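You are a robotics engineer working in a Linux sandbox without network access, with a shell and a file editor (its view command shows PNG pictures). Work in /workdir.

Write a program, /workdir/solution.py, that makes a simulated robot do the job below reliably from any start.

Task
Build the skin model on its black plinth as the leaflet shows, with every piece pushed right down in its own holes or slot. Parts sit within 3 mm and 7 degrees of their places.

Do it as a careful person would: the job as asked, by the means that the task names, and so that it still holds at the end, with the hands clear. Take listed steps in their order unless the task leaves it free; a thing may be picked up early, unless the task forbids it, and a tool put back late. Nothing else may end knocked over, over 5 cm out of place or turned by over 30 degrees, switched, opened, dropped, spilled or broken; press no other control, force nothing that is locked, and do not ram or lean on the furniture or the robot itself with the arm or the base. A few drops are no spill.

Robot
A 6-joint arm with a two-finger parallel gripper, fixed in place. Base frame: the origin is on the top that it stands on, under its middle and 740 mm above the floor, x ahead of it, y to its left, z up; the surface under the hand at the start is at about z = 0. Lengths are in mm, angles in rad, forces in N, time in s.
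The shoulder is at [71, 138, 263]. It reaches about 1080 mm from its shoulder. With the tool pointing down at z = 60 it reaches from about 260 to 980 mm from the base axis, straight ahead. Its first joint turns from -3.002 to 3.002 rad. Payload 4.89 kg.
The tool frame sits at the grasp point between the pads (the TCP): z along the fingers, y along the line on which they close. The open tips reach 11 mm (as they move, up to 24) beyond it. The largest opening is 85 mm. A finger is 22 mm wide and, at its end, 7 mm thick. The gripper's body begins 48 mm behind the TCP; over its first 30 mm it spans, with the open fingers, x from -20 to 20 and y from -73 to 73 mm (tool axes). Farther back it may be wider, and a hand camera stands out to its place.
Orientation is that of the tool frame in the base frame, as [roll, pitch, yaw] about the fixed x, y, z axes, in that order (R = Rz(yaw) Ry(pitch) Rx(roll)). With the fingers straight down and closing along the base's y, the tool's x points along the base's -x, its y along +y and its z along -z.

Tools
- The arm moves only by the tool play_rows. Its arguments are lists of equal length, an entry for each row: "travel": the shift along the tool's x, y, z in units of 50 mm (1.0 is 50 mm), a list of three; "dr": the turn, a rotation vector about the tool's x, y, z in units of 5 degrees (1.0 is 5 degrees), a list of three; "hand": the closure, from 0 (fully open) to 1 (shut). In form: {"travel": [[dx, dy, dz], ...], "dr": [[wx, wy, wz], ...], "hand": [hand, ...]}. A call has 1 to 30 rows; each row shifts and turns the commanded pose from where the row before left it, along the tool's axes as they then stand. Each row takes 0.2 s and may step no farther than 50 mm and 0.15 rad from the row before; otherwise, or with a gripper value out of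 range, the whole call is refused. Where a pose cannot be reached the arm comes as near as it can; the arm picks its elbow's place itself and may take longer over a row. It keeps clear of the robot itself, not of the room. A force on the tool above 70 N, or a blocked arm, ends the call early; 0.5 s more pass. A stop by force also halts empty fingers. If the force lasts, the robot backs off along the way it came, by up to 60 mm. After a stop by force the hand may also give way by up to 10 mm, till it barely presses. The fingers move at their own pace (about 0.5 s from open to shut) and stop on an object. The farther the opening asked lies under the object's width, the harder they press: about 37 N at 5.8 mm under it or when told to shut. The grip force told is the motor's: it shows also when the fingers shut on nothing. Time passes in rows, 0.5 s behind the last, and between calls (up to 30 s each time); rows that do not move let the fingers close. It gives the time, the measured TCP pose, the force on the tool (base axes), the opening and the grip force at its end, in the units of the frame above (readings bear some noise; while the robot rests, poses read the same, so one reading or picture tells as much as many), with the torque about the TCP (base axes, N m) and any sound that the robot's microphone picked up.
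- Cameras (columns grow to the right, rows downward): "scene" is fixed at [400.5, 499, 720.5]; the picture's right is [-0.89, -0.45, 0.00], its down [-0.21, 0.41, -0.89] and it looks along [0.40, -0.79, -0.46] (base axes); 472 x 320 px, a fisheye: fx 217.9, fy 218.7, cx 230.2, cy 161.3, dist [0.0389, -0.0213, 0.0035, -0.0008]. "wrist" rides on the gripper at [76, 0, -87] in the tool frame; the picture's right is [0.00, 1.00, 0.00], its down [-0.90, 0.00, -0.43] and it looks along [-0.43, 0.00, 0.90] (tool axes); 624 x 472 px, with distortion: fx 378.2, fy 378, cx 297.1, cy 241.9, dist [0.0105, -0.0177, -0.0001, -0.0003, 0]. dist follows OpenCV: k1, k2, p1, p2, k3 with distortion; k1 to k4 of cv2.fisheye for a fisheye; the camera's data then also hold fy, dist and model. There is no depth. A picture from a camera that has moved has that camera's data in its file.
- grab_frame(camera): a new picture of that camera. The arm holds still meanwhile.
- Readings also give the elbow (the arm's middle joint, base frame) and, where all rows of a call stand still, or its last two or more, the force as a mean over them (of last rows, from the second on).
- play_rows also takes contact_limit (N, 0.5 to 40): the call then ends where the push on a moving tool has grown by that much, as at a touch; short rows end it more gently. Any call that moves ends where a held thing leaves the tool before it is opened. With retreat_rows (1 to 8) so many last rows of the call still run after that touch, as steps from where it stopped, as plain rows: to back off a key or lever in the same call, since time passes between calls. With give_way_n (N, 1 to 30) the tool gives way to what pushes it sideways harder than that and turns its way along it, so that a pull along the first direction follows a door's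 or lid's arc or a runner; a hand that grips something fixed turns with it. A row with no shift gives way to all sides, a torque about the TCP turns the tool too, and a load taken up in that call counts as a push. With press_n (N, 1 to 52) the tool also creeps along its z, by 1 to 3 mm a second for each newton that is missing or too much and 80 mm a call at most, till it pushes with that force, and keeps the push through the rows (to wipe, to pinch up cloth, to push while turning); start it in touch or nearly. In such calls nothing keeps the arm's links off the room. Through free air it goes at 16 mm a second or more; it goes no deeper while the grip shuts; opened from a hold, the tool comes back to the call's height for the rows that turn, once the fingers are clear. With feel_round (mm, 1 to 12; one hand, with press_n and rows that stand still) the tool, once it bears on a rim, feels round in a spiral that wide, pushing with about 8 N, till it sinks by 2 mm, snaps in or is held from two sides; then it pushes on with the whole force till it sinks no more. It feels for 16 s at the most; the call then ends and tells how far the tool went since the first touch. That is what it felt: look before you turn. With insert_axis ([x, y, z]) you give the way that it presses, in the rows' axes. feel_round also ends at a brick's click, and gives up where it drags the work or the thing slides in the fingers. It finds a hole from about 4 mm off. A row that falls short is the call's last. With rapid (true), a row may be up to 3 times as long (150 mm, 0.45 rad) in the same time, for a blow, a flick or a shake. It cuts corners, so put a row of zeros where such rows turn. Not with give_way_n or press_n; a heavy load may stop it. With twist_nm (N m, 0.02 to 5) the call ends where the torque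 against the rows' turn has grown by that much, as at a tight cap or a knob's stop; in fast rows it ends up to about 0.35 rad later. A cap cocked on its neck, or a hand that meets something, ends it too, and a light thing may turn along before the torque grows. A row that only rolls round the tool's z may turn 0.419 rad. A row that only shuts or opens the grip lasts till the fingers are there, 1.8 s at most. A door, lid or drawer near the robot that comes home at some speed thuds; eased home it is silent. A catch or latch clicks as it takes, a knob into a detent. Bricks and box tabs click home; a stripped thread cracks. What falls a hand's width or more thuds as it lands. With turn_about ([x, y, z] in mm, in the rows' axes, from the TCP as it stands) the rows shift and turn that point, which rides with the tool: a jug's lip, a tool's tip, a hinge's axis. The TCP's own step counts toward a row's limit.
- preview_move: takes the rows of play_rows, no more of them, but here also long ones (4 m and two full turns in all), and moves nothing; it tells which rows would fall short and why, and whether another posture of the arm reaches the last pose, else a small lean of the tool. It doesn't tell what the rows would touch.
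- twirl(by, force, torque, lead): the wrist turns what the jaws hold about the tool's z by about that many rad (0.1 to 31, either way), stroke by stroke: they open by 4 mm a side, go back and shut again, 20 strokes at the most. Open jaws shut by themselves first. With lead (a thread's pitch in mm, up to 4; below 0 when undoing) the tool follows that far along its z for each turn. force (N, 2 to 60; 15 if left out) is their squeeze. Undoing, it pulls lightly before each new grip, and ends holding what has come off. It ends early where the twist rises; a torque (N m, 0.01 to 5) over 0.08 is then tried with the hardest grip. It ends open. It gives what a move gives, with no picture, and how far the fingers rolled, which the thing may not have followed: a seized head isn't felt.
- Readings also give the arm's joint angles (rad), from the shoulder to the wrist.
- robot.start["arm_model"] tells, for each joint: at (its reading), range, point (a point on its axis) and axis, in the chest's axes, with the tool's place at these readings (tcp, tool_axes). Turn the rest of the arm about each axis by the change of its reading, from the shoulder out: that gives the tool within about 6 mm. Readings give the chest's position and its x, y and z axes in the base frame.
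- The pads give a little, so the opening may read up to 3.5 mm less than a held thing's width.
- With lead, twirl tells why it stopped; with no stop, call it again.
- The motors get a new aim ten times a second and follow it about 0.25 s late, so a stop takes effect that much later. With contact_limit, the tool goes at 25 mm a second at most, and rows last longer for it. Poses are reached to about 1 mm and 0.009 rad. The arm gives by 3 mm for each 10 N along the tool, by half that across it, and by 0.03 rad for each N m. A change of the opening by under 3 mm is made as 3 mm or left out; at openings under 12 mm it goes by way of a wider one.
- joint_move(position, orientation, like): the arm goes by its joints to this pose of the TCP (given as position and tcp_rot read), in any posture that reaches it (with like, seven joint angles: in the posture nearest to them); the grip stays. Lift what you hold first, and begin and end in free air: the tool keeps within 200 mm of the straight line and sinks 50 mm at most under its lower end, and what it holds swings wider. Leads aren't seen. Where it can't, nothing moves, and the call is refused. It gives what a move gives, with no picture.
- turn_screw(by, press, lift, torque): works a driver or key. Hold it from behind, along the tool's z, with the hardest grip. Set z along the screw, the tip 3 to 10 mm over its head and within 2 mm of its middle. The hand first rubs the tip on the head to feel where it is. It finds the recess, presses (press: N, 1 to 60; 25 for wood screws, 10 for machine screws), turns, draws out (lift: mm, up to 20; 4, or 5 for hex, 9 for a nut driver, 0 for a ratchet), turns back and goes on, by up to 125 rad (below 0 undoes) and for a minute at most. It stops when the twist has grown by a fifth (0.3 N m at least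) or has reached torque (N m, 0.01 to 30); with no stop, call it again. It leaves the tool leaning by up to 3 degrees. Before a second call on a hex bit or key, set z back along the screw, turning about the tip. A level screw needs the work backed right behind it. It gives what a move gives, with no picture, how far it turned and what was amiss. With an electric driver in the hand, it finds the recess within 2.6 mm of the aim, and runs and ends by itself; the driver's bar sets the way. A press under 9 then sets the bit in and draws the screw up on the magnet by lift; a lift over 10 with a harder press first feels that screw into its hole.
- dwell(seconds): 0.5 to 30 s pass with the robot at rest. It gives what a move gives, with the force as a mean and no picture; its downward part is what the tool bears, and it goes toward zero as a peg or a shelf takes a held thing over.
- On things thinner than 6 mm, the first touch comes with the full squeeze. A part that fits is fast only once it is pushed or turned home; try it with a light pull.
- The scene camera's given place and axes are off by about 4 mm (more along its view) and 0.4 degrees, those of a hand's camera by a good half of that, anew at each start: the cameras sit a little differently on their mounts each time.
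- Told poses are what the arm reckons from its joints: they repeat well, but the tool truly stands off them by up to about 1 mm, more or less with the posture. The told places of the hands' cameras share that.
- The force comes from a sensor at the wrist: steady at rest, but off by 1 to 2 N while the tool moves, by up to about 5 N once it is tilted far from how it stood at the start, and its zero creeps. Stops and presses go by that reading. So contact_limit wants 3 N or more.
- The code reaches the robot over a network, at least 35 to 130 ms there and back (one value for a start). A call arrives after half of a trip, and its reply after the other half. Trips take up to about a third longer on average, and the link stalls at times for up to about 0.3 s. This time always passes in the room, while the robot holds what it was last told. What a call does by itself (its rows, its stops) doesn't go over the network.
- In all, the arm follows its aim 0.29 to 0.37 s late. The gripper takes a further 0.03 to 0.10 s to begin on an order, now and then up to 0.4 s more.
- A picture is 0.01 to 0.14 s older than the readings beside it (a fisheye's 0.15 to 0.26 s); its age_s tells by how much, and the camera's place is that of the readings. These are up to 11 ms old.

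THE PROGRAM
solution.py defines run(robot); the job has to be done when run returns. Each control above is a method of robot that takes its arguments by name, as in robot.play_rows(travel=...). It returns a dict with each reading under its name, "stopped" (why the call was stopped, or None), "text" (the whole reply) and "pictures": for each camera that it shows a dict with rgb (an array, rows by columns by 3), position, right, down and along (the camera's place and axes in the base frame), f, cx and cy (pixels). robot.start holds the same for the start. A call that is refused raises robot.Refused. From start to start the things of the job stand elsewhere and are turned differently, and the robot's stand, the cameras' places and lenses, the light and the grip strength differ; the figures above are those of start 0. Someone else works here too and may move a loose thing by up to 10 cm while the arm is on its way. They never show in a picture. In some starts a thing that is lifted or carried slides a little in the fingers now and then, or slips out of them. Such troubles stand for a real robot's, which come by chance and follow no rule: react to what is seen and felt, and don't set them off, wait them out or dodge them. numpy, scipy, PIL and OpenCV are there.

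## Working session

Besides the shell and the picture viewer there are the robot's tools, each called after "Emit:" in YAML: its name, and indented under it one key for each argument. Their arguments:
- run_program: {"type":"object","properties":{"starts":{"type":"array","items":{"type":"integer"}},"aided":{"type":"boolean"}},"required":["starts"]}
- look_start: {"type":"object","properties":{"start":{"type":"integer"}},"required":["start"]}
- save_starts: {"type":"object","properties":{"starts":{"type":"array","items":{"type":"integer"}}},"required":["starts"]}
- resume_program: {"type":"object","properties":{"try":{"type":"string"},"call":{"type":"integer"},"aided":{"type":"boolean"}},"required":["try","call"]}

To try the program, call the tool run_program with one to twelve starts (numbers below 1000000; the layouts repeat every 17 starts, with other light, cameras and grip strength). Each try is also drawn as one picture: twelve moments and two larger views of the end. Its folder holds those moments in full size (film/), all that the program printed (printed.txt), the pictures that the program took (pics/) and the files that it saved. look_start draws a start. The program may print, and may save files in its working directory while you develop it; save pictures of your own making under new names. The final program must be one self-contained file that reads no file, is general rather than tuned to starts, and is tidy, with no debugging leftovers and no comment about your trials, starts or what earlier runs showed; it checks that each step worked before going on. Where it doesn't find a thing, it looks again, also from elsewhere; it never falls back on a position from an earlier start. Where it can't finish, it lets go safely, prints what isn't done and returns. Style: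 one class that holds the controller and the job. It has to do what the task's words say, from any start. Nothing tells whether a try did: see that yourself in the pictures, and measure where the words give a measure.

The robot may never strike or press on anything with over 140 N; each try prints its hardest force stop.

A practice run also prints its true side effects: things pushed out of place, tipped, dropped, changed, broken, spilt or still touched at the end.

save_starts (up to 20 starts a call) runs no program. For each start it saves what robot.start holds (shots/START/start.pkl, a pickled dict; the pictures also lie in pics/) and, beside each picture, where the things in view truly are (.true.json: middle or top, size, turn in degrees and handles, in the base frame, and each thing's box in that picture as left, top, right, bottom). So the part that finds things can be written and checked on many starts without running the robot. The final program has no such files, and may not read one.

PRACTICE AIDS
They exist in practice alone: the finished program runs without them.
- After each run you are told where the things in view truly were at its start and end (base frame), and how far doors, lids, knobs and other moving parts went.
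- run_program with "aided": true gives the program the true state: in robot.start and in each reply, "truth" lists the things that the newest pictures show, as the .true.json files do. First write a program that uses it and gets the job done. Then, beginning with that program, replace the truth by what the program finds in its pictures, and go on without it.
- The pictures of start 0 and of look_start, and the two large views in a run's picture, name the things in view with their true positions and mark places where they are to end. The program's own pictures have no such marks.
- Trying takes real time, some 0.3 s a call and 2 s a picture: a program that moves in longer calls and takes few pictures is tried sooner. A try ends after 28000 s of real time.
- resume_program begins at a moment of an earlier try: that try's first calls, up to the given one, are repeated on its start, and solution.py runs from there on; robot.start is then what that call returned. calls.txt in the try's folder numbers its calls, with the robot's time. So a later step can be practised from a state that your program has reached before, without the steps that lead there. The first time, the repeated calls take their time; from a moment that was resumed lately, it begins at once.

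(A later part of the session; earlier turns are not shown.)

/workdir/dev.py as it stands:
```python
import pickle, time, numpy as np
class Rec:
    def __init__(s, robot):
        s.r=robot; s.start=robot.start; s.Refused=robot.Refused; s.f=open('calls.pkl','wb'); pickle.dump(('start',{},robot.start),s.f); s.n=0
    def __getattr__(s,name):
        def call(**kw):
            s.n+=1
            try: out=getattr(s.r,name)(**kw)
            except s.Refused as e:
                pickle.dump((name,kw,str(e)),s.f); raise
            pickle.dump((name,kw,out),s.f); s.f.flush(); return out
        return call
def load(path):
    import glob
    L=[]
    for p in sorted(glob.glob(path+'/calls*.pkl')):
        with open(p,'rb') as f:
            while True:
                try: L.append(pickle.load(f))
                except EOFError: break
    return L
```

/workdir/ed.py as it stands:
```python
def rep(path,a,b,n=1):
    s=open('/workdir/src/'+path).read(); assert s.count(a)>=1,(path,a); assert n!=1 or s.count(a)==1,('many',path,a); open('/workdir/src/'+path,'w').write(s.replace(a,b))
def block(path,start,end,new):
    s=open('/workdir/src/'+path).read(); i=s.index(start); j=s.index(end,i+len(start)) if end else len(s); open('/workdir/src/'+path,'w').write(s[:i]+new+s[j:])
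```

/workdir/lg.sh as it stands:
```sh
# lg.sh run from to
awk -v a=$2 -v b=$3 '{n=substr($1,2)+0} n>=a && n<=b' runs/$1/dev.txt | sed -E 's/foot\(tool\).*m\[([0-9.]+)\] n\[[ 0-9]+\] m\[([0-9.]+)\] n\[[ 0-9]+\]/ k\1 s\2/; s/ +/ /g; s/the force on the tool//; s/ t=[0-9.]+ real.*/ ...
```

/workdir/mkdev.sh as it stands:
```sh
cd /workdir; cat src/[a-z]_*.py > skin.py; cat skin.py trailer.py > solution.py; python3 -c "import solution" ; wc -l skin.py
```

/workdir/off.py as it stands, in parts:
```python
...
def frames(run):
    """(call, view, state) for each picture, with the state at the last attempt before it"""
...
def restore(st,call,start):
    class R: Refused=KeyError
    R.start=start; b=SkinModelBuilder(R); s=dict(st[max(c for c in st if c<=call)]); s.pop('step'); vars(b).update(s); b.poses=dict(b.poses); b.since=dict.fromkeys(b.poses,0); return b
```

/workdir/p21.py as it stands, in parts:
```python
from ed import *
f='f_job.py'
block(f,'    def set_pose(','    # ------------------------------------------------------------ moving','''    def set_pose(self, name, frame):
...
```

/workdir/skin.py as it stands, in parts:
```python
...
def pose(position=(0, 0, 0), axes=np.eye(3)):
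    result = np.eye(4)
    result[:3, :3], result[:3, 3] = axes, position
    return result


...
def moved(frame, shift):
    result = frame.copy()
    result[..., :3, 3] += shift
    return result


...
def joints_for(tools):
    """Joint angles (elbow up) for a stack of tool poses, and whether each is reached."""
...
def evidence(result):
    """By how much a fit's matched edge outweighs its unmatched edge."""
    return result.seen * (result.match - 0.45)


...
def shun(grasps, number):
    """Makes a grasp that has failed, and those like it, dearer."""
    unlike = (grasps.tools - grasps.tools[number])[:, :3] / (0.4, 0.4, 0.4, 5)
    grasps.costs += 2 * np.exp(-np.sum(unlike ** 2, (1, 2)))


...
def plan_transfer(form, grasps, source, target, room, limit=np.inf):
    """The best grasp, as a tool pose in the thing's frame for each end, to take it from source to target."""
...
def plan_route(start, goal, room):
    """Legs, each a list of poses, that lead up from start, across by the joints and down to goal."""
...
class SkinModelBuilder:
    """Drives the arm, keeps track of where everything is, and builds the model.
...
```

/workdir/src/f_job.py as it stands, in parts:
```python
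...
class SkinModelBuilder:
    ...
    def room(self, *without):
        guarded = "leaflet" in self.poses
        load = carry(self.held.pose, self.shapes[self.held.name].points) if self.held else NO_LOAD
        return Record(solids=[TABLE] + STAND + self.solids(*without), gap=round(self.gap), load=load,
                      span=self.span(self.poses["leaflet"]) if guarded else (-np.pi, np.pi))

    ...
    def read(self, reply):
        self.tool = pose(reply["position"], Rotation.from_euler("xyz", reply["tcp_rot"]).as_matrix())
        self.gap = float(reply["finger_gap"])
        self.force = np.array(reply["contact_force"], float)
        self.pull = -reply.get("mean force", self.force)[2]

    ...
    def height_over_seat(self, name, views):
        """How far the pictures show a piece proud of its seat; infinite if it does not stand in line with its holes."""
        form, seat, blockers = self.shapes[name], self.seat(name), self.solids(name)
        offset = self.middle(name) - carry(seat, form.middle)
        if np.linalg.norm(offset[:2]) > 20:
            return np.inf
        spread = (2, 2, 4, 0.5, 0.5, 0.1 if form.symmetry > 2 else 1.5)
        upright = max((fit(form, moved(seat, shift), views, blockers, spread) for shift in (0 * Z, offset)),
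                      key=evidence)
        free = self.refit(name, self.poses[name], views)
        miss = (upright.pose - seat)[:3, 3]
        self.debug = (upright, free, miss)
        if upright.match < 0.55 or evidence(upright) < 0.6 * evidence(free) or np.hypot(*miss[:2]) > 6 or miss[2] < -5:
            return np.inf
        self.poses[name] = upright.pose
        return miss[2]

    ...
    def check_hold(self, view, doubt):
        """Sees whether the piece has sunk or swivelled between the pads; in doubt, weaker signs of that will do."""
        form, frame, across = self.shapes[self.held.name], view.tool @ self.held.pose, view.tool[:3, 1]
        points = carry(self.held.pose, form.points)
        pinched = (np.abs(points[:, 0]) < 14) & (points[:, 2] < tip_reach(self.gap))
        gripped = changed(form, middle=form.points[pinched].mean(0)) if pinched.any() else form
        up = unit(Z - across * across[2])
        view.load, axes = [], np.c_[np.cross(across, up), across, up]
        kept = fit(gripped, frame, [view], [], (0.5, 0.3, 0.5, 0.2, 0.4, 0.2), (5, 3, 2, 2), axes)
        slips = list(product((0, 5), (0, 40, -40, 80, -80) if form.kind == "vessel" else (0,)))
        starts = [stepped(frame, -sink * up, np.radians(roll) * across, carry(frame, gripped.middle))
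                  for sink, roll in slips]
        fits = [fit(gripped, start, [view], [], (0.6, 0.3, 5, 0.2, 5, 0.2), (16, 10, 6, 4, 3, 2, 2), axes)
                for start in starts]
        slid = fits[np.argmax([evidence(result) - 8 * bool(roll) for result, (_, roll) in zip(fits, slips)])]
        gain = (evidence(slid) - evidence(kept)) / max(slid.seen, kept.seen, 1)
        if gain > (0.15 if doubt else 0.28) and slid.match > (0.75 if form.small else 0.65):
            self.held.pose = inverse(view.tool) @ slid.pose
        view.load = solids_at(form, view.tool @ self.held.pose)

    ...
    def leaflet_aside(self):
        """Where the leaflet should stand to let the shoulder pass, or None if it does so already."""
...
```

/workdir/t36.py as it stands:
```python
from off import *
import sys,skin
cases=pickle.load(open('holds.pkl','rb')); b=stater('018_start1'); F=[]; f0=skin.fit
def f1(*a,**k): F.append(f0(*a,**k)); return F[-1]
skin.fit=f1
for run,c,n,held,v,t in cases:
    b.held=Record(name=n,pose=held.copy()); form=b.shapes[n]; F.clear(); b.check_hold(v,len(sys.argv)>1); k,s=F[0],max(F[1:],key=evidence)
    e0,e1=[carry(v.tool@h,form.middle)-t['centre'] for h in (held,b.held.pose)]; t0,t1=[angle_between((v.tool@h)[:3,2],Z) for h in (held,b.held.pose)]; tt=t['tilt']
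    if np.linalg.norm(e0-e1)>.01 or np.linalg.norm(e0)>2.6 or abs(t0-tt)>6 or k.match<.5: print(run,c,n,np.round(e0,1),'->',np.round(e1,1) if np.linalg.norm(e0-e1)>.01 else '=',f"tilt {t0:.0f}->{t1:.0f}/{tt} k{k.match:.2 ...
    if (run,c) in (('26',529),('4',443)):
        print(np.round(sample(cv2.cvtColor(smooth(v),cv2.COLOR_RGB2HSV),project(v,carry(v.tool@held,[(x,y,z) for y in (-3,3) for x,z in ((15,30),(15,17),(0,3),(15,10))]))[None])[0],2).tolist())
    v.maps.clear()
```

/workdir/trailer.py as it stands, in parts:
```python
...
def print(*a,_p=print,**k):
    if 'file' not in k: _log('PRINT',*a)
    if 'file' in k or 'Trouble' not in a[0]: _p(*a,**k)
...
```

```bash
cd /workdir && python3 - <<'EOF'
from ed import *
rep('f_job.py','        self.debug = (upright, free, miss)\n','')
EOF
sh mkdev.sh; (python3 t36.py 1 > o36.txt 2>&1 &) ; python3 t36.py | grep -v ' = ' ; sleep 5; echo doubt; grep -v ' = ' o36.txt; sh lg.sh 019_start17 0 60 160 | grep -v "^\[.*search" | head -30
```

```text
1674 skin.py
11 251 nerve ending [-0.1 -0.2 -1. ] -> [-1.2 -0.3 -1.5] tilt 0->4/0 k0.63 n28 s1.00 n25
11 403 dermis tab [-0.1  1.7 -0.4] -> [-0.3  0.6 -4.6] tilt 7->8/7 k0.19 n70 s0.96 n71
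13 438 epidermis tab [ 0.1 -0.2  3.5] -> [-0.2 -0.1  1.2] tilt 1->2/1 k0.53 n77 s0.96 n77
14 374 epidermis tab [0.5 0.5 4.5] -> [ 0.2  0.7 -0.4] tilt 0->1/1 k0.22 n81 s0.92 n83
15 142 artery [-0.2 -7.  -0.7] -> [-0.3  0.3  1.3] tilt 0->36/39 k0.29 n71 s0.95 n100
16 75 dermis layer [1.1 0.2 4.4] -> [ 0.4 -0.6  0.4] tilt 0->5/6 k0.17 n248 s0.69 n247
[[5.389999866485596, 0.8199999928474426, 0.18000000715255737], [11.319999694824219, 0.8999999761581421, 0.20999999344348907], [14.880000114440918, 0.9900000095367432, 0.17000000178813934], [35.06999969482422, 0.550000011920929, 0.7099999785423279], [3.369999885559082, 0.5099999904632568, 0.4399999976158142], [6.309999942779541, 0.7900000214576721, 0.18000000715255737], [4.809999942779541, 0.8299999833106995, 0.2199999988079071], [6.650000095367432, 0.8700000047683716, 0.2199999988079071]]
6 230 mole [-2.3 -0.4 -0.3] -> [-0.7 -0.1 -0.2] tilt 4->18/18 k0.41 n31 s0.87 n31
6 239 mole [-1.6 -0.7 -0.1] -> [ 0.  -0.5 -0.6] tilt 4->11/13 k0.65 n30 s1.00 n29
8 164 vein [-0.5 -0.2  2.5] -> [-0.8  0.2 -0.4] tilt 0->2/2 k0.37 n80 s1.00 n65
8 171 vein [-1.4  0.5  3.4] -> [ 2.5 -4.8 -4.7] tilt 12->24/4 k0.31 n80 s0.98 n67
8 187 vein [-1.4  0.9  7.3] -> [ 1.8 -3.4 -4.3] tilt 12->22/4 k0.33 n79 s0.98 n69
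19 422 third hair [ 0.3 -0.  -1.1] -> [-2.1 -2.3  0.2] tilt 0->4/0 k0.54 n18 s0.80 n26
22 411 third hair [-0.7  0.1 -2.3] -> [-0.6 -0.   2.2] tilt 0->0/0 k0.48 n21 s0.86 n20
[[354.6099853515625, 0.4000000059604645, 0.699999988079071], [6.0, 0.8199999928474426, 0.15000000596046448], [4.380000114440918, 0.8600000143051147, 0.2199999988079071], [6.050000190734863, 0.8700000047683716, 0.20999999344348907], [3.690000057220459, 0.7900000214576721, 0.20999999344348907], [9.050000190734863, 0.9100000262260437, 0.20000000298023224], [16.579999923706055, 0.9800000190734863, 0.20000000298023224], [34.849998474121094, 0.46000000834465027, 0.8600000143051147]]
27 646 artery [-0.9  3.3 -1.2] -> [ 0.7 -1.3  0.9] tilt 4->33/36 k0.98 n37 s0.96 n88
27 660 artery [-0.1  2.8 -2.2] -> [ 1.1 -1.6 -0. ] tilt 4->35/37 k0.98 n37 s0.96 n89
27 673 artery [-0.5  3.6 -2.4] -> [ 1.  -1.  -1.1] tilt 4->36/38 k0.93 n37 s0.96 n93
27 686 artery [ 0.4 -5.  -3. ] -> [ 0.9 -0.5 -0.5] tilt 4->37/41 k0.98 n37 s0.94 n95
doubt
11 251 nerve ending [-0.1 -0.2 -1. ] -> [-1.2 -0.3 -1.5] tilt 0->4/0 k0.63 n28 s1.00 n25
11 403 dermis tab [-0.1  1.7 -0.4] -> [-0.3  0.6 -4.6] tilt 7->8/7 k0.19 n70 s0.96 n71
12 205 vein [0.6 0.2 1.2] -> [ 0.3 -3.  -2.3] tilt 5->17/2 k0.88 n44 s0.94 n65
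12 308 sweat gland [0.5 0.4 2. ] -> [2.2 1.1 1.3] tilt 0->7/0 k0.63 n29 s0.84 n25
13 330 sweat gland [-0.7 -0.   1.6] -> [ 0.4 -1.2  0.4] tilt 0->5/1 k0.69 n27 s0.91 n25
13 408 third hair [ 0.9 -1.4  1.3] -> [0.4 0.2 2. ] tilt 0->2/1 k0.77 n33 s0.99 n31
13 438 epidermis tab [ 0.1 -0.2  3.5] -> [-0.2 -0.1  1.2] tilt 1->2/1 k0.53 n77 s0.96 n77
14 374 epidermis tab [0.5 0.5 4.5] -> [ 0.2  0.7 -0.4] tilt 0->1/1 k0.22 n81 s0.92 n83
15 142 artery [-0.2 -7.  -0.7] -> [-0.3  0.3  1.3] tilt 0->36/39 k0.29 n71 s0.95 n100
16 75 dermis layer [1.1 0.2 4.4] -> [ 0.4 -0.6  0.4] tilt 0->5/6 k0.17 n248 s0.69 n247
[[5.389999866485596, 0.8199999928474426, 0.18000000715255737], [11.319999694824219, 0.8999999761581421, 0.20999999344348907], [14.880000114440918, 0.9900000095367432, 0.17000000178813934], [35.06999969482422, 0.550000011920929, 0.7099999785423279], [3.369999885559082, 0.5099999904632568, 0.4399999976158142], [6.309999942779541, 0.7900000214576721, 0.18000000715255737], [4.809999942779541, 0.8299999833106995, 0.2199999988079071], [6.650000095367432, 0.8700000047683716, 0.2199999988079071]]
6 230 mole [-2.3 -0.4 -0.3] -> [-0.7 -0.1 -0.2] tilt 4->18/18 k0.41 n31 s0.87 n31
6 239 mole [-1.6 -0.7 -0.1] -> [ 0.  -0.5 -0.6] tilt 4->11/13 k0.65 n30 s1.00 n29
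8 164 vein [-0.5 -0.2  2.5] -> [-0.8  0.2 -0.4] tilt 0->2/2 k0.37 n80 s1.00 n65
8 171 vein [-1.4  0.5  3.4] -> [ 2.5 -4.8 -4.7] tilt 12->24/4 k0.31 n80 s0.98 n67
8 187 vein [-1.4  0.9  7.3] -> [ 1.8 -3.4 -4.3] tilt 12->22/4 k0.33 n79 s0.98 n69
19 327 sweat gland [0.6 0.2 0.7] -> [ 2.2  1.4 -0.5] tilt 0->7/0 k0.56 n29 s0.86 n22
19 360 first hair [ 0.9 -0.1 -1.4] -> [-2.2 -1.5 -1.1] tilt 0->5/0 k0.55 n18 s0.77 n27
19 422 third hair [ 0.3 -0.  -1.1] -> [-2.1 -2.3  0.2] tilt 0->4/0 k0.54 n18 s0.80 n26
20 409 second hair [ 0.8 -1.1  1.2] -> [ 3.2 -4.2  3. ] tilt 1->4/1 k0.62 n16 s0.77 n27
22 285 nerve ending [ 0.3 -0.2  1.5] -> [-1.  -0.6  0.7] tilt 0->5/0 k0.67 n28 s0.99 n25
22 411 third hair [-0.7  0.1 -2.3] -> [-0.6 -0.   2.2] tilt 0->0/0 k0.48 n21 s0.86 n20
24 174 artery [-0.9  0.7 -1.9] -> [-0.  -0.1 -3.5] tilt 0->6/7 k0.77 n79 s0.98 n77
24 338 nerve ending [ 0.9  0.3 -0.6] -> [-0.3  0.1 -1.2] tilt 0->5/0 k0.79 n29 s1.00 n28
24 433 second hair [-1.3  1.3 -1.9] -> [0.  0.4 0.1] tilt 1->3/3 k0.76 n33 s0.97 n31
26 396 first hair [ 0.2  0.2 -0.4] -> [-0.6  0.1  2.4] tilt 0->2/3 k0.76 n35 s0.95 n35
26 465 third hair [ 0.5  0.6 -1.6] -> [ 2.9 -0.7 -1.5] tilt 2->1/2 k0.70 n37 s0.96 n34
[[354.6099853515625, 0.4000000059604645, 0.699999988079071], [6.0, 0.8199999928474426, 0.15000000596046448], [4.380000114440918, 0.8600000143051147, 0.2199999988079071], [6.050000190734863, 0.8700000047683716, 0.20999999344348907], [3.690000057220459, 0.7900000214576721, 0.20999999344348907], [9.050000190734863, 0.9100000262260437, 0.20000000298023224], [16.579999923706055, 0.9800000190734863, 0.20000000298023224], [34.849998474121094, 0.46000000834465027, 0.8600000143051147]]
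27 646 artery [-0.9  3.3 -1.2] -> [ 0.7 -1.3  0.9] tilt 4->33/36 k0.98 n37 s0.96 n88
27 660 artery [-0.1  2.8 -2.2] -> [ 1.1 -1.6 -0. ] tilt 4->35/37 k0.98 n37 s0.96 n89
27 673 artery [-0.5  3.6 -2.4] -> [ 1.  -1.  -1.1] tilt 4->36/38 k0.93 n37 s0.96 n93
27 686 artery [ 0.4 -5.  -3. ] -> [ 0.9 -0.5 -0.5] tilt 4->37/41 k0.98 n37 s0.94 n95
[17] calibrate d[-1.61 -0.99 -0.84] r[-0.01 -0.05 0.05] 
[25] confirm parts tray True v11 [771.1 176.4 17.7] yaw 45.0 tilt 0.0 d[-4.36 -0.07 -0.15] r[ 0.01 0.01 -0.04] m[0.76 0.7 0.66 0.8 ] n[346 342 359 355] 
[25] leaflet_aside span [-0.44 3.14] d[58. 0. 0.] r[0. 0. 0.] 
[29] confirm leaflet True v13 [390. 209.2 132.4] yaw 38.4 tilt 0.1 d[-1.27 -0.22 0.22] r[ 0.05 -0.01 -0.12] m[0.92 0.95 0.86] n[ 94 100 70] 
[30] PRINT Trouble: there is no free way for the arm.
[36] calibrate d[-1.66 -1.09 -0.83] r[-0.02 -0.04 0.03] (3s)
[40] confirm plinth True v18 [615.8 30.6 49. ] yaw -47.7 tilt 0.0 d[-0.18 -0.08 0.22] r[-0.01 0. -0.04] m[0.88 0.99] n[253 228] 
[44] confirm fat layer True v20 [ 300.1 -179.5 19.1] yaw 44.7 tilt 0.0 d[-0.01 0.13 0.18] r[-0.01 0. -0.01] m[0.98 0.97 0.97 0.95] n[144 150 141 134] 
[44] height_over_seat fat layer inf v20 mid [ -56.9 -395.9 -13.4] ERR [0.1 0.5 0.1] tilt 0/0
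[44] PRINT Trouble: the fat layer cannot be reached where it lies.
[48] confirm fat layer True v22 [ 300. -179.4 19.3] yaw 44.8 tilt 0.0 d[-0. 0.15 0.16] r[ 0. -0. 0.02] m[0.98 0.99 0.98 0.98] n[135 150 144 150] 
[48] height_over_seat fat layer inf v22 mid [ -57. -395.9 -13.2] ERR [-0. 0.6 0.3] tilt 0/0
[48] PRINT Trouble: the fat layer cannot be reached where it lies.
[52] confirm fat layer True v24 [ 300. -179.4 19.3] yaw 44.8 tilt 0.0 d[ 0.02 -0.04 0.07] r[ 0. -0. -0.] m[0.98 0.99 0.99 0.99 0.98] n[144 150 150 144 150] 
[52] height_over_seat fat layer inf v24 mid [ -57. -395.9 -13.2] ERR [0. 0.6 0.3] tilt 0/0
[52] PRINT Trouble: the fat layer cannot be reached where it lies.
[56] confirm fat layer True v26 [ 300. -179.4 19.1] yaw 44.7 tilt 0.0 d[-0.08 0.03 -0.24] r[ 0. 0.01 -0. ] m[0.97 0.98 0.99 0.98 0.96] n[136 150 150 144 144] 
[56] height_over_seat fat layer inf v26 mid [ -57. -396. -13.4] ERR [-0. 0.6 0.1] tilt 0/0
[56] PRINT Trouble: the fat layer cannot be reached where it lies.
[60] confirm fat layer True v28 [ 300.1 -179.4 19.3] yaw 44.8 tilt 0.0 d[ 0.11 -0.1 0.23] r[-0. -0.01 0.01] m[0.99 0.98 0.99 0.98 0.98] n[144 150 150 150 144] 
[60] height_over_seat fat layer inf v28 mid [ -56.9 -395.9 -13.2] ERR [0.1 0.6 0.3] tilt 0/0
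[60] PRINT Trouble: the fat layer cannot be reached where it lies.
```

```bash
cd /workdir && python3 - <<'EOF'
from ed import *
rep('f_job.py','''        gain = (evidence(slid) - evidence(kept)) / max(slid.seen, kept.seen, 1)
        if gain > (0.15 if doubt else 0.28) and''','''        gain = (evidence(slid) - evidence(kept)) / (max(slid.seen, kept.seen) + 12)
        if gain > (0.13 if doubt else 0.24) and''')
EOF
sh mkdev.sh; cat > t47.py <<'EOF'
from off import *
V,st,s0=frames('019_start17'); L=dev.load('runs/019_start17')
b=restore(st,25,s0); b.read(L[30][2]); b.aim=b.tool
target=b.leaflet_aside(); src=b.poses['leaflet']
for k in range(4):
    t=time.time()
    plan=plan_transfer(b.shapes['leaflet'],b.grasps['leaflet'],src,target,b.room('leaflet')); shun(b.grasps['leaflet'],plan.number)
    goal=src@plan.pick@pose(-50*Z); legs=plan_route(b.aim,goal,b.room())
    print(plan.number,round(plan.cost,1),joints_for(np.array([b.aim,goal]))[0],legs and [len(l) for l in legs],round(time.time()-t,1))
EOF
python3 t47.py
```

```text
1674 skin.py
0 2.2 [[ 0.25 -0.68  2.26  1.89  1.65 -1.02]
 [ 0.74 -0.14  2.13  1.95  2.09  0.07]] [43] 0.1
6 2.2 [[ 0.25 -0.68  2.26  1.89  1.65 -1.02]
 [ 0.73 -0.04  2.04  1.97  2.09  0.07]] [47] 0.1
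12 2.2 [[ 0.25 -0.68  2.26  1.89  1.65 -1.02]
 [ 0.72  0.05  1.95  1.97  2.09  0.06]] [31] 0.1
11 2.5 [[ 0.25 -0.68  2.26  1.89  1.65 -1.02]
 [ 0.71 -0.1   2.03  1.52  2.04  0.23]] [45] 0.1
```

Emit:
run_program:
  starts: [34,43,49,44,42,40,50,45]
  aided: true

```text
start 34: the program ran to its end; ended at 1023 s after 556 calls; force stops 0; side effects: none; picture: runs/020_start34/film.png
truly, at the start (base frame, mm): skin model plinth middle [616.0, 31.0, 50.0], turned -48.0 degrees; fat layer middle [300.0, -180.0, 19.0], turned 45.0 degrees; dermis layer middle [359.0, -238.0, 24.0], turned 45.0 degrees; epidermis layer middle [418.0, -297.0, 11.0], turned 45.0 degrees; model artery middle [780.0, 288.0, 19.0], turned -14.0 degrees; model vein middle [859.0, 248.0, 17.0], turned -52.0 degrees; model sweat gland middle [821.0, 104.0, 23.0], turned -175.0 degrees; model mole middle [750.0, 88.0, 17.0], turned 66.0 degrees; model oil gland middle [834.0, 187.0, 24.0], turned -90.0 degrees; model nerve ending middle [718.0, 295.0, 20.0], turned 41.0 degrees; model hair middle [668.0, 180.0, 57.0], turned 45.0 degrees; model hair middle [693.0, 205.0, 57.0], turned 45.0 degrees; model hair middle [718.0, 230.0, 57.0], turned 45.0 degrees; epidermis name tab middle [745.0, 196.0, 22.0], turned 45.0 degrees; dermis name tab middle [791.0, 242.0, 22.0], turned 45.0 degrees; fat name tab middle [699.0, 150.0, 22.0], turned 45.0 degrees
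truly, at the end (base frame, mm): skin model plinth middle [616.0, 32.0, 50.0], turned -48.0 degrees; fat layer middle [632.0, 45.0, 33.0], turned -47.0 degrees; dermis layer middle [606.0, 73.0, 68.0], turned -48.0 degrees; epidermis layer middle [579.0, 102.0, 95.0], turned -48.0 degrees; model artery middle [684.0, -9.0, 51.0], turned -47.0 degrees; model vein middle [707.0, -34.0, 51.0], turned 133.0 degrees; model sweat gland middle [646.0, 11.0, 95.0], turned -28.0 degrees; model mole middle [591.0, 112.0, 103.0], turned 120.0 degrees; model oil gland middle [618.0, 42.0, 94.0], turned -63.0 degrees; model nerve ending middle [649.0, 43.0, 96.0], turned 9.0 degrees; model hair middle [569.0, 95.0, 101.0], turned -102.0 degrees; model hair middle [551.0, 114.0, 101.0], turned -138.0 degrees; model hair middle [587.0, 75.0, 101.0], turned -138.0 degrees; epidermis name tab middle [530.0, 59.0, 36.0], turned 132.0 degrees; dermis name tab middle [591.0, -8.0, 36.0], turned -48.0 degrees; fat name tab middle [644.0, -66.0, 36.0], turned -48.0 degrees
The skin model is built.

start 43: the program ran to its end; ended at 1037 s after 565 calls; force stops 0; side effects: none; picture: runs/020_start43/film.png
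truly, at the start (base frame, mm): skin model plinth middle [610.0, 30.0, 50.0], turned -45.0 degrees; fat layer middle [295.0, -182.0, 19.0], turned 45.0 degrees; dermis layer middle [354.0, -240.0, 24.0], turned 45.0 degrees; epidermis layer middle [412.0, -299.0, 11.0], turned 45.0 degrees; model artery middle [953.0, 213.0, 15.0], turned -73.0 degrees; model vein middle [905.0, 248.0, 6.0], turned 3.0 degrees; model sweat gland middle [747.0, 64.0, 23.0], turned 170.0 degrees; model mole middle [783.0, 112.0, 17.0], turned -90.0 degrees; model oil gland middle [798.0, 183.0, 24.0], turned 45.0 degrees; model nerve ending middle [789.0, 358.0, 20.0], turned -125.0 degrees; model hair middle [668.0, 180.0, 57.0], turned 45.0 degrees; model hair middle [693.0, 205.0, 57.0], turned 45.0 degrees; model hair middle [718.0, 230.0, 57.0], turned 45.0 degrees; epidermis name tab middle [745.0, 196.0, 22.0], turned 45.0 degrees; dermis name tab middle [791.0, 242.0, 22.0], turned 45.0 degrees; fat name tab middle [699.0, 150.0, 22.0], turned 45.0 degrees
truly, at the end (base frame, mm): skin model plinth middle [610.0, 32.0, 50.0], turned -46.0 degrees; fat layer middle [624.0, 45.0, 33.0], turned -46.0 degrees; dermis layer middle [598.0, 72.0, 68.0], turned -46.0 degrees; epidermis layer middle [570.0, 101.0, 95.0], turned -46.0 degrees; model artery middle [675.0, -9.0, 51.0], turned 134.0 degrees; model vein middle [698.0, -33.0, 51.0], turned 133.0 degrees; model sweat gland middle [639.0, 12.0, 95.0], turned -146.0 degrees; model mole middle [581.0, 111.0, 103.0], turned 164.0 degrees; model oil gland middle [610.0, 42.0, 94.0], turned -92.0 degrees; model nerve ending middle [642.0, 44.0, 96.0], turned -156.0 degrees; model hair middle [560.0, 93.0, 101.0], turned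 -31.0 degrees; model hair middle [579.0, 74.0, 101.0], turned -106.0 degrees; model hair middle [541.0, 112.0, 101.0], turned 29.0 degrees; epidermis name tab middle [523.0, 56.0, 36.0], turned -46.0 degrees; dermis name tab middle [586.0, -9.0, 36.0], turned -46.0 degrees; fat name tab middle [641.0, -65.0, 36.0], turned 135.0 degrees
The skin model is built.

start 49: the program ran to its end; ended at 1355 s after 680 calls; force stops 0; side effects: none; picture: runs/020_start49/film.png
truly, at the start (base frame, mm): skin model plinth middle [552.0, -5.0, 50.0], turned -92.0 degrees; fat layer middle [295.0, -182.0, 19.0], turned 45.0 degrees; dermis layer middle [354.0, -240.0, 24.0], turned 45.0 degrees; epidermis layer middle [379.0, -335.0, 11.0], turned 39.0 degrees; model artery middle [916.0, 167.0, 20.0], turned 136.0 degrees; model sweat gland middle [787.0, 58.0, 23.0], turned 77.0 degrees; model mole middle [845.0, 114.0, 12.0], turned -130.0 degrees; model oil gland middle [743.0, 256.0, 22.0], turned -156.0 degrees; model nerve ending middle [806.0, 355.0, 20.0], turned 42.0 degrees; model hair middle [676.0, 178.0, 57.0], turned 46.0 degrees; model hair middle [700.0, 203.0, 57.0], turned 46.0 degrees; model hair middle [725.0, 228.0, 57.0], turned 46.0 degrees; epidermis name tab middle [752.0, 195.0, 22.0], turned 46.0 degrees; fat name tab middle [707.0, 148.0, 22.0], turned 46.0 degrees; skin model leaflet middle [374.0, 191.0, 133.0], turned 46.0 degrees; model parts tray middle [779.0, 176.0, 18.0], turned 46.0 degrees
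truly, at the end (base frame, mm): skin model plinth middle [552.0, -5.0, 50.0], turned -92.0 degrees; fat layer middle [573.0, -6.0, 33.0], turned -91.0 degrees; dermis layer middle [573.0, 32.0, 68.0], turned -92.0 degrees; epidermis layer middle [574.0, 72.0, 95.0], turned -92.0 degrees; model artery middle [572.0, -81.0, 51.0], turned -91.0 degrees; model vein middle [572.0, -114.0, 51.0], turned -91.0 degrees; model sweat gland middle [558.0, -40.0, 95.0], turned 164.0 degrees; model mole middle [589.0, 71.0, 103.0], turned -88.0 degrees; model oil gland middle [560.0, 2.0, 94.0], turned 111.0 degrees; model nerve ending middle [583.0, -19.0, 96.0], turned 39.0 degrees; model hair middle [561.0, 46.0, 101.0], turned 28.0 degrees; model hair middle [563.0, 100.0, 101.0], turned -122.0 degrees; model hair middle [562.0, 73.0, 101.0], turned 148.0 degrees; epidermis name tab middle [510.0, 74.0, 36.0], turned -92.0 degrees; dermis name tab middle [507.0, -16.0, 36.0], turned -92.0 degrees; fat name tab middle [504.0, -94.0, 36.0], turned -92.0 degrees
The skin model is built.

start 44: the program ran to its end; ended at 1008 s after 544 calls; force stops 0; side effects: none; picture: runs/020_start44/film.png
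truly, at the start (base frame, mm): skin model plinth middle [573.0, -9.0, 50.0], turned 112.0 degrees; fat layer middle [307.0, -168.0, 19.0], turned 46.0 degrees; dermis layer middle [367.0, -226.0, 24.0], turned 46.0 degrees; epidermis layer middle [426.0, -284.0, 11.0], turned 46.0 degrees; model artery middle [849.0, 115.0, 19.0], turned 111.0 degrees; model vein middle [952.0, 216.0, 15.0], turned 176.0 degrees; model sweat gland middle [702.0, 103.0, 23.0], turned -125.0 degrees; model mole middle [778.0, 60.0, 17.0], turned 140.0 degrees; model hair middle [668.0, 181.0, 57.0], turned 45.0 degrees; model hair middle [693.0, 205.0, 57.0], turned 45.0 degrees; epidermis name tab middle [745.0, 196.0, 22.0], turned 45.0 degrees; dermis name tab middle [790.0, 242.0, 22.0], turned 45.0 degrees; fat name tab middle [699.0, 150.0, 22.0], turned 45.0 degrees; skin model leaflet middle [430.0, 253.0, 133.0], turned 42.0 degrees; model parts tray middle [771.0, 177.0, 18.0], turned 45.0 degrees; layer tray middle [367.0, -226.0, 7.0], turned 46.0 degrees
truly, at the end (base frame, mm): skin model plinth middle [572.0, -9.0, 50.0], turned 112.0 degrees; fat layer middle [555.0, -17.0, 33.0], turned 111.0 degrees; dermis layer middle [568.0, -51.0, 68.0], turned 111.0 degrees; epidermis layer middle [583.0, -89.0, 95.0], turned 111.0 degrees; model artery middle [529.0, 53.0, 51.0], turned 110.0 degrees; model vein middle [516.0, 84.0, 51.0], turned 111.0 degrees; model sweat gland middle [553.0, 21.0, 95.0], turned -104.0 degrees; model mole middle [569.0, -94.0, 103.0], turned -169.0 degrees; model oil gland middle [569.0, -19.0, 94.0], turned -19.0 degrees; model nerve ending middle [539.0, -8.0, 96.0], turned -169.0 degrees; model hair middle [594.0, -84.0, 101.0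], turned -84.0 degrees; model hair middle [603.0, -110.0, 101.0], turned -24.0 degrees; model hair middle [584.0, -60.0, 101.0], turned -173.0 degrees; epidermis name tab middle [643.0, -65.0, 36.0], turned -69.0 degrees; dermis name tab middle [610.0, 19.0, 36.0], turned 111.0 degrees; fat name tab middle [581.0, 92.0, 36.0], turned 112.0 degrees
The skin model is built.

start 42: the program ran to its end; ended at 977 s after 521 calls; force stops 0; side effects: none; picture: runs/020_start42/film.png
truly, at the start (base frame, mm): skin model plinth middle [531.0, 72.0, 50.0], turned -54.0 degrees; fat layer middle [240.0, -89.0, 19.0], turned 47.0 degrees; dermis layer middle [301.0, -145.0, 24.0], turned 47.0 degrees; epidermis layer middle [361.0, -202.0, 11.0], turned 47.0 degrees; model artery middle [875.0, 304.0, 15.0], turned -13.0 degrees; model vein middle [725.0, 373.0, 17.0], turned 142.0 degrees; model sweat gland middle [733.0, 178.0, 23.0], turned -171.0 degrees; model mole middle [660.0, 147.0, 17.0], turned 58.0 degrees; model oil gland middle [724.0, 294.0, 20.0], turned 132.0 degrees; model nerve ending middle [674.0, 337.0, 24.0], turned 58.0 degrees; model hair middle [597.0, 251.0, 57.0], turned 45.0 degrees; model hair middle [622.0, 276.0, 57.0], turned 45.0 degrees; model hair middle [647.0, 301.0, 57.0], turned 45.0 degrees; epidermis name tab middle [674.0, 267.0, 22.0], turned 45.0 degrees; dermis name tab middle [718.0, 315.0, 22.0], turned 45.0 degrees; fat name tab middle [628.0, 221.0, 22.0], turned 45.0 degrees
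truly, at the end (base frame, mm): skin model plinth middle [531.0, 73.0, 50.0], turned -54.0 degrees; fat layer middle [548.0, 84.0, 33.0], turned -54.0 degrees; dermis layer middle [525.0, 115.0, 68.0], turned -54.0 degrees; epidermis layer middle [502.0, 147.0, 95.0], turned -54.0 degrees; model artery middle [592.0, 24.0, 51.0], turned 128.0 degrees; model vein middle [612.0, -2.0, 51.0], turned -54.0 degrees; model sweat gland middle [558.0, 50.0, 95.0], turned 3.0 degrees; model mole middle [514.0, 156.0, 103.0], turned 155.0 degrees; model oil gland middle [533.0, 83.0, 94.0], turned 66.0 degrees; model nerve ending middle [565.0, 80.0, 96.0], turned 125.0 degrees; model hair middle [507.0, 119.0, 101.0], turned 23.0 degrees; model hair middle [491.0, 141.0, 101.0], turned 113.0 degrees; model hair middle [476.0, 162.0, 101.0], turned -113.0 degrees; epidermis name tab middle [449.0, 110.0, 36.0], turned -53.0 degrees; dermis name tab middle [502.0, 36.0, 36.0], turned 126.0 degrees; fat name tab middle [548.0, -26.0, 36.0], turned -54.0 degrees
The skin model is built.

start 40: the program ran to its end; ended at 1099 s after 613 calls; force stops 0; side effects: none; picture: runs/020_start40/film.png
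truly, at the start (base frame, mm): skin model plinth middle [567.0, 5.0, 50.0], turned 166.0 degrees; fat layer middle [305.0, -171.0, 19.0], turned 43.0 degrees; dermis layer middle [362.0, -232.0, 24.0], turned 43.0 degrees; epidermis layer middle [403.0, -314.0, 11.0], turned -138.0 degrees; model artery middle [760.0, 293.0, 19.0], turned -138.0 degrees; model vein middle [896.0, 182.0, 19.0], turned -150.0 degrees; model sweat gland middle [779.0, 98.0, 23.0], turned 14.0 degrees; model mole middle [690.0, 134.0, 16.0], turned -59.0 degrees; model oil gland middle [687.0, 327.0, 8.0], turned -143.0 degrees; model nerve ending middle [877.0, 275.0, 20.0], turned -23.0 degrees; model hair middle [657.0, 188.0, 57.0], turned 42.0 degrees; model hair middle [683.0, 212.0, 57.0], turned 42.0 degrees; model hair middle [709.0, 235.0, 57.0], turned 42.0 degrees; epidermis name tab middle [734.0, 200.0, 22.0], turned 42.0 degrees; dermis name tab middle [782.0, 244.0, 22.0], turned 42.0 degrees; fat name tab middle [686.0, 156.0, 22.0], turned 42.0 degrees
truly, at the end (base frame, mm): skin model plinth middle [567.0, 5.0, 50.0], turned 166.0 degrees; fat layer middle [562.0, -14.0, 33.0], turned 166.0 degrees; dermis layer middle [600.0, -23.0, 68.0], turned 165.0 degrees; epidermis layer middle [639.0, -33.0, 95.0], turned 166.0 degrees; model artery middle [490.0, 5.0, 51.0], turned -14.0 degrees; model vein middle [457.0, 12.0, 51.0], turned -14.0 degrees; model sweat gland middle [532.0, 7.0, 95.0], turned -45.0 degrees; model mole middle [634.0, -47.0, 103.0], turned -98.0 degrees; model oil gland middle [573.0, -4.0, 94.0], turned 75.0 degrees; model nerve ending middle [547.0, -22.0, 96.0], turned 34.0 degrees; model hair middle [669.0, -28.0, 101.0], turned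 31.0 degrees; model hair middle [616.0, -14.0, 101.0], turned -75.0 degrees; model hair middle [642.0, -21.0, 101.0], turned 1.0 degrees; epidermis name tab middle [654.0, 30.0, 36.0], turned 166.0 degrees; dermis name tab middle [566.0, 52.0, 36.0], turned 166.0 degrees; fat name tab middle [491.0, 71.0, 36.0], turned 166.0 degrees
The skin model is built.

start 50: the program ran to its end; ended at 5 s after 2 calls; force stops 0; side effects: none; picture: runs/020_start50/film.png
truly, at the start (base frame, mm): skin model plinth middle [416.0, -421.0, 50.0], turned -174.0 degrees; fat layer middle [335.0, -712.0, 19.0], turned 92.0 degrees; dermis layer middle [418.0, -710.0, 24.0], turned 92.0 degrees; epidermis layer middle [501.0, -707.0, 11.0], turned 92.0 degrees; model artery middle [492.0, -90.0, 21.0], turned 90.0 degrees; model vein middle [413.0, 4.0, 6.0], turned -81.0 degrees; model oil gland middle [392.0, 66.0, 8.0], turned 3.0 degrees; model nerve ending middle [516.0, 12.0, 20.0], turned 94.0 degrees; model hair middle [345.0, -200.0, 57.0], turned 90.0 degrees; model hair middle [345.0, -165.0, 57.0], turned 90.0 degrees; model hair middle [345.0, -130.0, 57.0], turned 90.0 degrees; epidermis name tab middle [388.0, -135.0, 22.0], turned 90.0 degrees; dermis name tab middle [388.0, -70.0, 22.0], turned 90.0 degrees; fat name tab middle [388.0, -200.0, 22.0], turned 90.0 degrees; skin model leaflet middle [128.0, -424.0, 133.0], turned 84.0 degrees
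truly, at the end (base frame, mm): skin model plinth middle [416.0, -421.0, 50.0], turned -174.0 degrees; fat layer middle [335.0, -712.0, 19.0], turned 92.0 degrees; dermis layer middle [418.0, -710.0, 24.0], turned 92.0 degrees; epidermis layer middle [501.0, -707.0, 11.0], turned 92.0 degrees; model artery middle [492.0, -90.0, 21.0], turned 90.0 degrees; model vein middle [413.0, 4.0, 6.0], turned -81.0 degrees; model oil gland middle [392.0, 66.0, 8.0], turned 3.0 degrees; model nerve ending middle [516.0, 12.0, 20.0], turned 94.0 degrees; model hair middle [345.0, -200.0, 57.0], turned 90.0 degrees; model hair middle [345.0, -165.0, 57.0], turned 90.0 degrees; model hair middle [345.0, -130.0, 57.0], turned 90.0 degrees; epidermis name tab middle [388.0, -135.0, 22.0], turned 90.0 degrees; dermis name tab middle [388.0, -70.0, 22.0], turned 90.0 degrees; fat name tab middle [388.0, -200.0, 22.0], turned 90.0 degrees; skin model leaflet middle [128.0, -424.0, 133.0], turned 84.0 degrees
Giving up: 'plinth'.
Not done: fat layer, dermis layer, epidermis layer, artery, vein, mole, oil gland, nerve ending, sweat gland, first hair, second hair, third hair, epidermis tab, dermis tab, fat tab.

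start 45: the program ran to its end; ended at 6 s after 2 calls; force stops 0; side effects: none; picture: runs/020_start45/film.png
truly, at the start (base frame, mm): skin model plinth middle [424.0, -437.0, 50.0], turned -179.0 degrees; fat layer middle [337.0, -691.0, 19.0], turned 84.0 degrees; dermis layer middle [420.0, -700.0, 24.0], turned 84.0 degrees; epidermis layer middle [502.0, -709.0, 11.0], turned 84.0 degrees; model artery middle [419.0, 16.0, 15.0], turned 36.0 degrees; model vein middle [312.0, 30.0, 6.0], turned 130.0 degrees; model hair middle [345.0, -200.0, 57.0], turned 90.0 degrees; fat name tab middle [388.0, -200.0, 22.0], turned 90.0 degrees; skin model leaflet middle [125.0, -472.0, 133.0], turned 98.0 degrees; layer tray middle [420.0, -700.0, 7.0], turned 84.0 degrees
truly, at the end (base frame, mm): skin model plinth middle [424.0, -437.0, 50.0], turned -179.0 degrees; fat layer middle [337.0, -691.0, 19.0], turned 84.0 degrees; dermis layer middle [420.0, -700.0, 24.0], turned 84.0 degrees; epidermis layer middle [502.0, -709.0, 11.0], turned 84.0 degrees; model artery middle [419.0, 16.0, 15.0], turned 36.0 degrees; model vein middle [312.0, 30.0, 6.0], turned 130.0 degrees; model sweat gland middle [500.0, -149.0, 23.0], turned 80.0 degrees; model oil gland middle [484.0, 13.0, 8.0], turned 180.0 degrees; model nerve ending middle [522.0, 32.0, 20.0], turned 129.0 degrees; model hair middle [345.0, -200.0, 57.0], turned 90.0 degrees; model hair middle [345.0, -165.0, 57.0], turned 90.0 degrees; model hair middle [345.0, -130.0, 57.0], turned 90.0 degrees; epidermis name tab middle [388.0, -135.0, 22.0], turned 90.0 degrees; dermis name tab middle [388.0, -70.0, 22.0], turned 90.0 degrees; fat name tab middle [388.0, -200.0, 22.0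], turned 90.0 degrees; skin model leaflet middle [125.0, -472.0, 133.0], turned 98.0 degrees
Giving up: 'plinth'.
Not done: fat layer, dermis layer, epidermis layer, artery, vein, mole, oil gland, nerve ending, sweat gland, first hair, second hair, third hair, epidermis tab, dermis tab, fat tab.
```

```bash
cd /workdir; cat runs/020_start50/dev.txt runs/020_start45/dev.txt | cut -c1-250; cat runs/020_start50/calls.txt | cut -c1-250; for s in 34 43 49 44 42 40; do echo == $s; grep -h "PRINT\|END\|RSS\|False" runs/020_start$s/dev.txt | cut -c1-200; done
```

```text
[1] PRINT Trouble: the arm's way is not free.
[2] PRINT Giving up: 'plinth'.
[2] PRINT Not done: fat layer, dermis layer, epidermis layer, artery, vein, mole, oil gland, nerve ending, sweat gland, first hair, second hair, third hair, epidermis tab, dermis tab, fat tab.
[2] END real 6 cpu 2 {'play_rows': 3} robot 5.2 23:29:03
[2] RSS 90
[1] PRINT Trouble: the arm's way is not free.
[2] PRINT Giving up: 'plinth'.
[2] PRINT Not done: fat layer, dermis layer, epidermis layer, artery, vein, mole, oil gland, nerve ending, sweat gland, first hair, second hair, third hair, epidermis tab, dermis tab, fat tab.
[2] END real 7 cpu 2 {'play_rows': 3} robot 5.6 23:29:04
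[2] RSS 90
1 4.1 s play_rows
2 5.2 s play_rows
== 34
[129] PRINT Trouble: the epidermis layer slipped out of the fingers.
[556] PRINT The skin model is built.
[556] END real 1256 cpu 57 {'play_rows': 1085, 'grab_frame': 81} robot 1023.3 23:49:40
[556] RSS 374
== 43
[565] PRINT The skin model is built.
[565] END real 1368 cpu 49 {'play_rows': 1220, 'grab_frame': 72} robot 1036.6 23:51:45
[565] RSS 363
== 49
[200] PRINT Trouble: the vein does not lie as it seemed to.
[236] confirm mole False v57 [845.7 113.7  12.7] yaw -132.8 tilt 90.0 d[ 0.  0. -0.] r[-0. -0. -0.] m[0.   0.03] n[32 31] 
[256] PRINT Trouble: the fingers missed the mole.
[269] PRINT Trouble: the fingers missed the mole.
[282] PRINT Trouble: the fingers missed the mole.
[298] PRINT Trouble: the fingers missed the mole.
[312] PRINT Trouble: the fingers missed the mole.
[331] confirm epidermis layer False v79 [575.3  71.   94.9] yaw -91.3 tilt 0.2 d[0. 0. 0.] r[ 0. -0. -0.] m[0.] n[0] 
[338] confirm epidermis layer False v82 [575.5  71.1  95.1] yaw -92.0 tilt 0.2 d[0. 0. 0.] r[-0. -0.  0.] m[0.] n[0] 
[349] confirm epidermis layer False v83 [575.5  71.1  95.1] yaw -92.0 tilt 0.2 d[0. 0. 0.] r[-0. -0.  0.] m[0.] n[0] 
[356] confirm epidermis layer False v86 [575.3  71.2  95.3] yaw -92.0 tilt 0.2 d[0. 0. 0.] r[0. 0. 0.] m[0.] n[0] 
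[435] confirm sweat gland False v102 [788.   57.3  24.2] yaw -59.2 tilt 0.0 d[ 0.  0. -0.] r[-0.  0.  0.] m[0.65 0.35] n[36 39] 
[680] PRINT The skin model is built.
[680] END real 1635 cpu 60 {'play_rows': 1444, 'grab_frame': 98} robot 1354.8 23:55:59
[680] RSS 403
== 44
[17] search epidermis layer False  best 0.36 
[544] PRINT The skin model is built.
[544] END real 1229 cpu 63 {'play_rows': 1063, 'grab_frame': 69} robot 1007.7 23:49:13
[544] RSS 345
== 42
[521] PRINT The skin model is built.
[521] END real 1295 cpu 51 {'play_rows': 1142, 'grab_frame': 67} robot 976.6 23:50:19
[521] RSS 327
== 40
[68] confirm plinth False v24 [567.3   5.2  49. ] yaw 166.1 tilt 0.0 d[ 0.  0. -0.] r[-0.  0.  0.] m[0.] n[0] 
[74] confirm plinth False v27 [567.5   5.5  49.5] yaw 166.1 tilt 0.0 d[0. 0. 0.] r[ 0.  0. -0.] m[0.] n[0] 
[376] PRINT Trouble: the first hair does not lie as it seemed to.
[380] confirm first hair False v88 [661.4 193.8  38.5] yaw 42.3 tilt 7.2 d[0. 0. 0.] r[-0. -0.  0.] m[0.8  0.25] n[49 35] 
[395] PRINT Trouble: the first hair does not lie as it seemed to.
[399] confirm first hair False v96 [661.7 194.6  36.9] yaw 42.3 tilt 7.3 d[ 0. -0. -0.] r[-0.  0.  0.] m[0.43 0.23] n[57 38] 
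[613] PRINT The skin model is built.
[613] END real 1275 cpu 69 {'play_rows': 1095, 'grab_frame': 84} robot 1098.9 23:50:12
[613] RSS 388
```

```bash
cd /workdir && cat > t48.py <<'EOF'
from off import *
for s in range(17):
    class R: start=pickle.load(open(f'/workdir/shots/{s}/start.pkl','rb')); Refused=KeyError
    b=SkinModelBuilder(R); j=joints_for(b.tool[None]); t=moved(b.tool,(420-b.tool[2,3])*Z); j2=joints_for(t[None])
    print(s,np.round(b.tool[:3,3]),j[0][0],j[1],j2[0][0],j2[1],R.start['joint angles'] if 'joint angles' in R.start else '')
EOF
python3 t48.py
```

```text
0 [558.  94. 286.] [-0.08  0.07  1.92  1.99  1.57 -0.08] [ True] [-0.08 -0.    1.64  1.63  1.57 -0.08] [ True] [-0.08, 0.072, 0.0, 1.915, 1.984, 1.571, -0.08]
1 [609. 217. 434.] [0.15 0.2  1.38 1.58 1.57 0.14] [ True] [0.15 0.2  1.42 1.62 1.57 0.14] [ True] [0.147, 0.197, 0.0, 1.386, 1.581, 1.571, 0.147]
2 [416. 413. 330.] [0.61 0.12 1.74 1.86 1.57 0.61] [ True] [0.61 0.09 1.55 1.63 1.57 0.61] [ True] [0.613, 0.126, 0.0, 1.738, 1.864, 1.571, 0.611]
3 [353. 291. 299.] [ 0.45 -0.18  2.12  1.94  1.57  0.45] [ True] [ 0.45 -0.24  1.85  1.61  1.57  0.45] [ True] [0.452, -0.18, 0.0, 2.117, 1.939, 1.571, 0.454]
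4 [571.  31. 293.] [-0.21  0.08  1.89  1.97  1.57 -0.21] [ True] [-0.21  0.01  1.63  1.63  1.57 -0.21] [ True] [-0.204, 0.077, 0.0, 1.892, 1.967, 1.571, -0.204]
5 [ 448. -367.  289.] [-1.01  0.13  1.84  1.97  1.57 -1.01] [ True] [-1.01  0.06  1.58  1.63  1.57 -1.01] [ True] [-1.012, 0.133, 0.0, 1.841, 1.972, 1.571, -1.012]
6 [618. 193. 353.] [0.1  0.22 1.57 1.78 1.57 0.1 ] [ True] [0.1  0.2  1.42 1.62 1.57 0.1 ] [ True] [0.105, 0.22, 0.0, 1.566, 1.784, 1.571, 0.105]
7 [760. 177. 155.] [0.06 0.69 1.4  2.09 1.57 0.06] [ True] [0.06 0.54 0.94 1.48 1.57 0.06] [ True] [0.061, 0.686, 0.0, 1.403, 2.089, 1.571, 0.061]
8 [320. 378. 338.] [ 0.67 -0.09  1.94  1.84  1.57  0.67] [ True] [ 0.67 -0.12  1.75  1.63  1.57  0.67] [ True] [0.672, -0.091, 0.0, 1.936, 1.845, 1.571, 0.672]
9 [609.  47. 346.] [-0.16  0.13  1.69  1.82  1.57 -0.16] [ True] [-0.16  0.1   1.53  1.63  1.57 -0.16] [ True] [-0.161, 0.129, 0.0, 1.689, 1.817, 1.571, -0.162]
10 [489. 356. 302.] [0.45 0.18 1.76 1.93 1.57 0.45] [ True] [0.45 0.12 1.51 1.63 1.57 0.45] [ True] [0.449, 0.176, 0.0, 1.754, 1.93, 1.571, 0.449]
11 [ 293. -455.  331.] [-1.36  0.04  1.83  1.87  1.57 -1.37] [ True] [-1.36  0.    1.63  1.64  1.57 -1.37] [ True] [-1.363, 0.042, 0.0, 1.826, 1.869, 1.571, -1.361]
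12 [616. 213. 354.] [0.14 0.23 1.55 1.78 1.57 0.14] [ True] [0.14 0.21 1.41 1.61 1.57 0.14] [ True] [0.138, 0.229, 0.0, 1.552, 1.782, 1.571, 0.138]
13 [613. 234. 353.] [0.17 0.24 1.54 1.78 1.57 0.17] [ True] [0.17 0.22 1.39 1.61 1.57 0.17] [ True] [0.176, 0.241, 0.0, 1.536, 1.777, 1.573, 0.176]
14 [417. 208. 271.] [ 0.19 -0.15  2.17  2.02  1.57  0.19] [ True] [ 0.19 -0.24  1.85  1.61  1.57  0.19] [ True] [0.197, -0.147, 0.0, 2.168, 2.021, 1.571, 0.197]
15 [546. 293. 254.] [0.3  0.24 1.8  2.05 1.57 0.3 ] [ True] [0.3  0.14 1.49 1.63 1.57 0.3 ] [ True] [0.305, 0.243, 0.0, 1.801, 2.046, 1.571, 0.304]
16 [ 576. -136.  299.] [-0.51  0.12  1.82  1.95  1.57 -0.52] [ True] [-0.51  0.06  1.57  1.63  1.57 -0.52] [ True] [-0.511, 0.124, 0.0, 1.824, 1.946, 1.571, -0.513]
```

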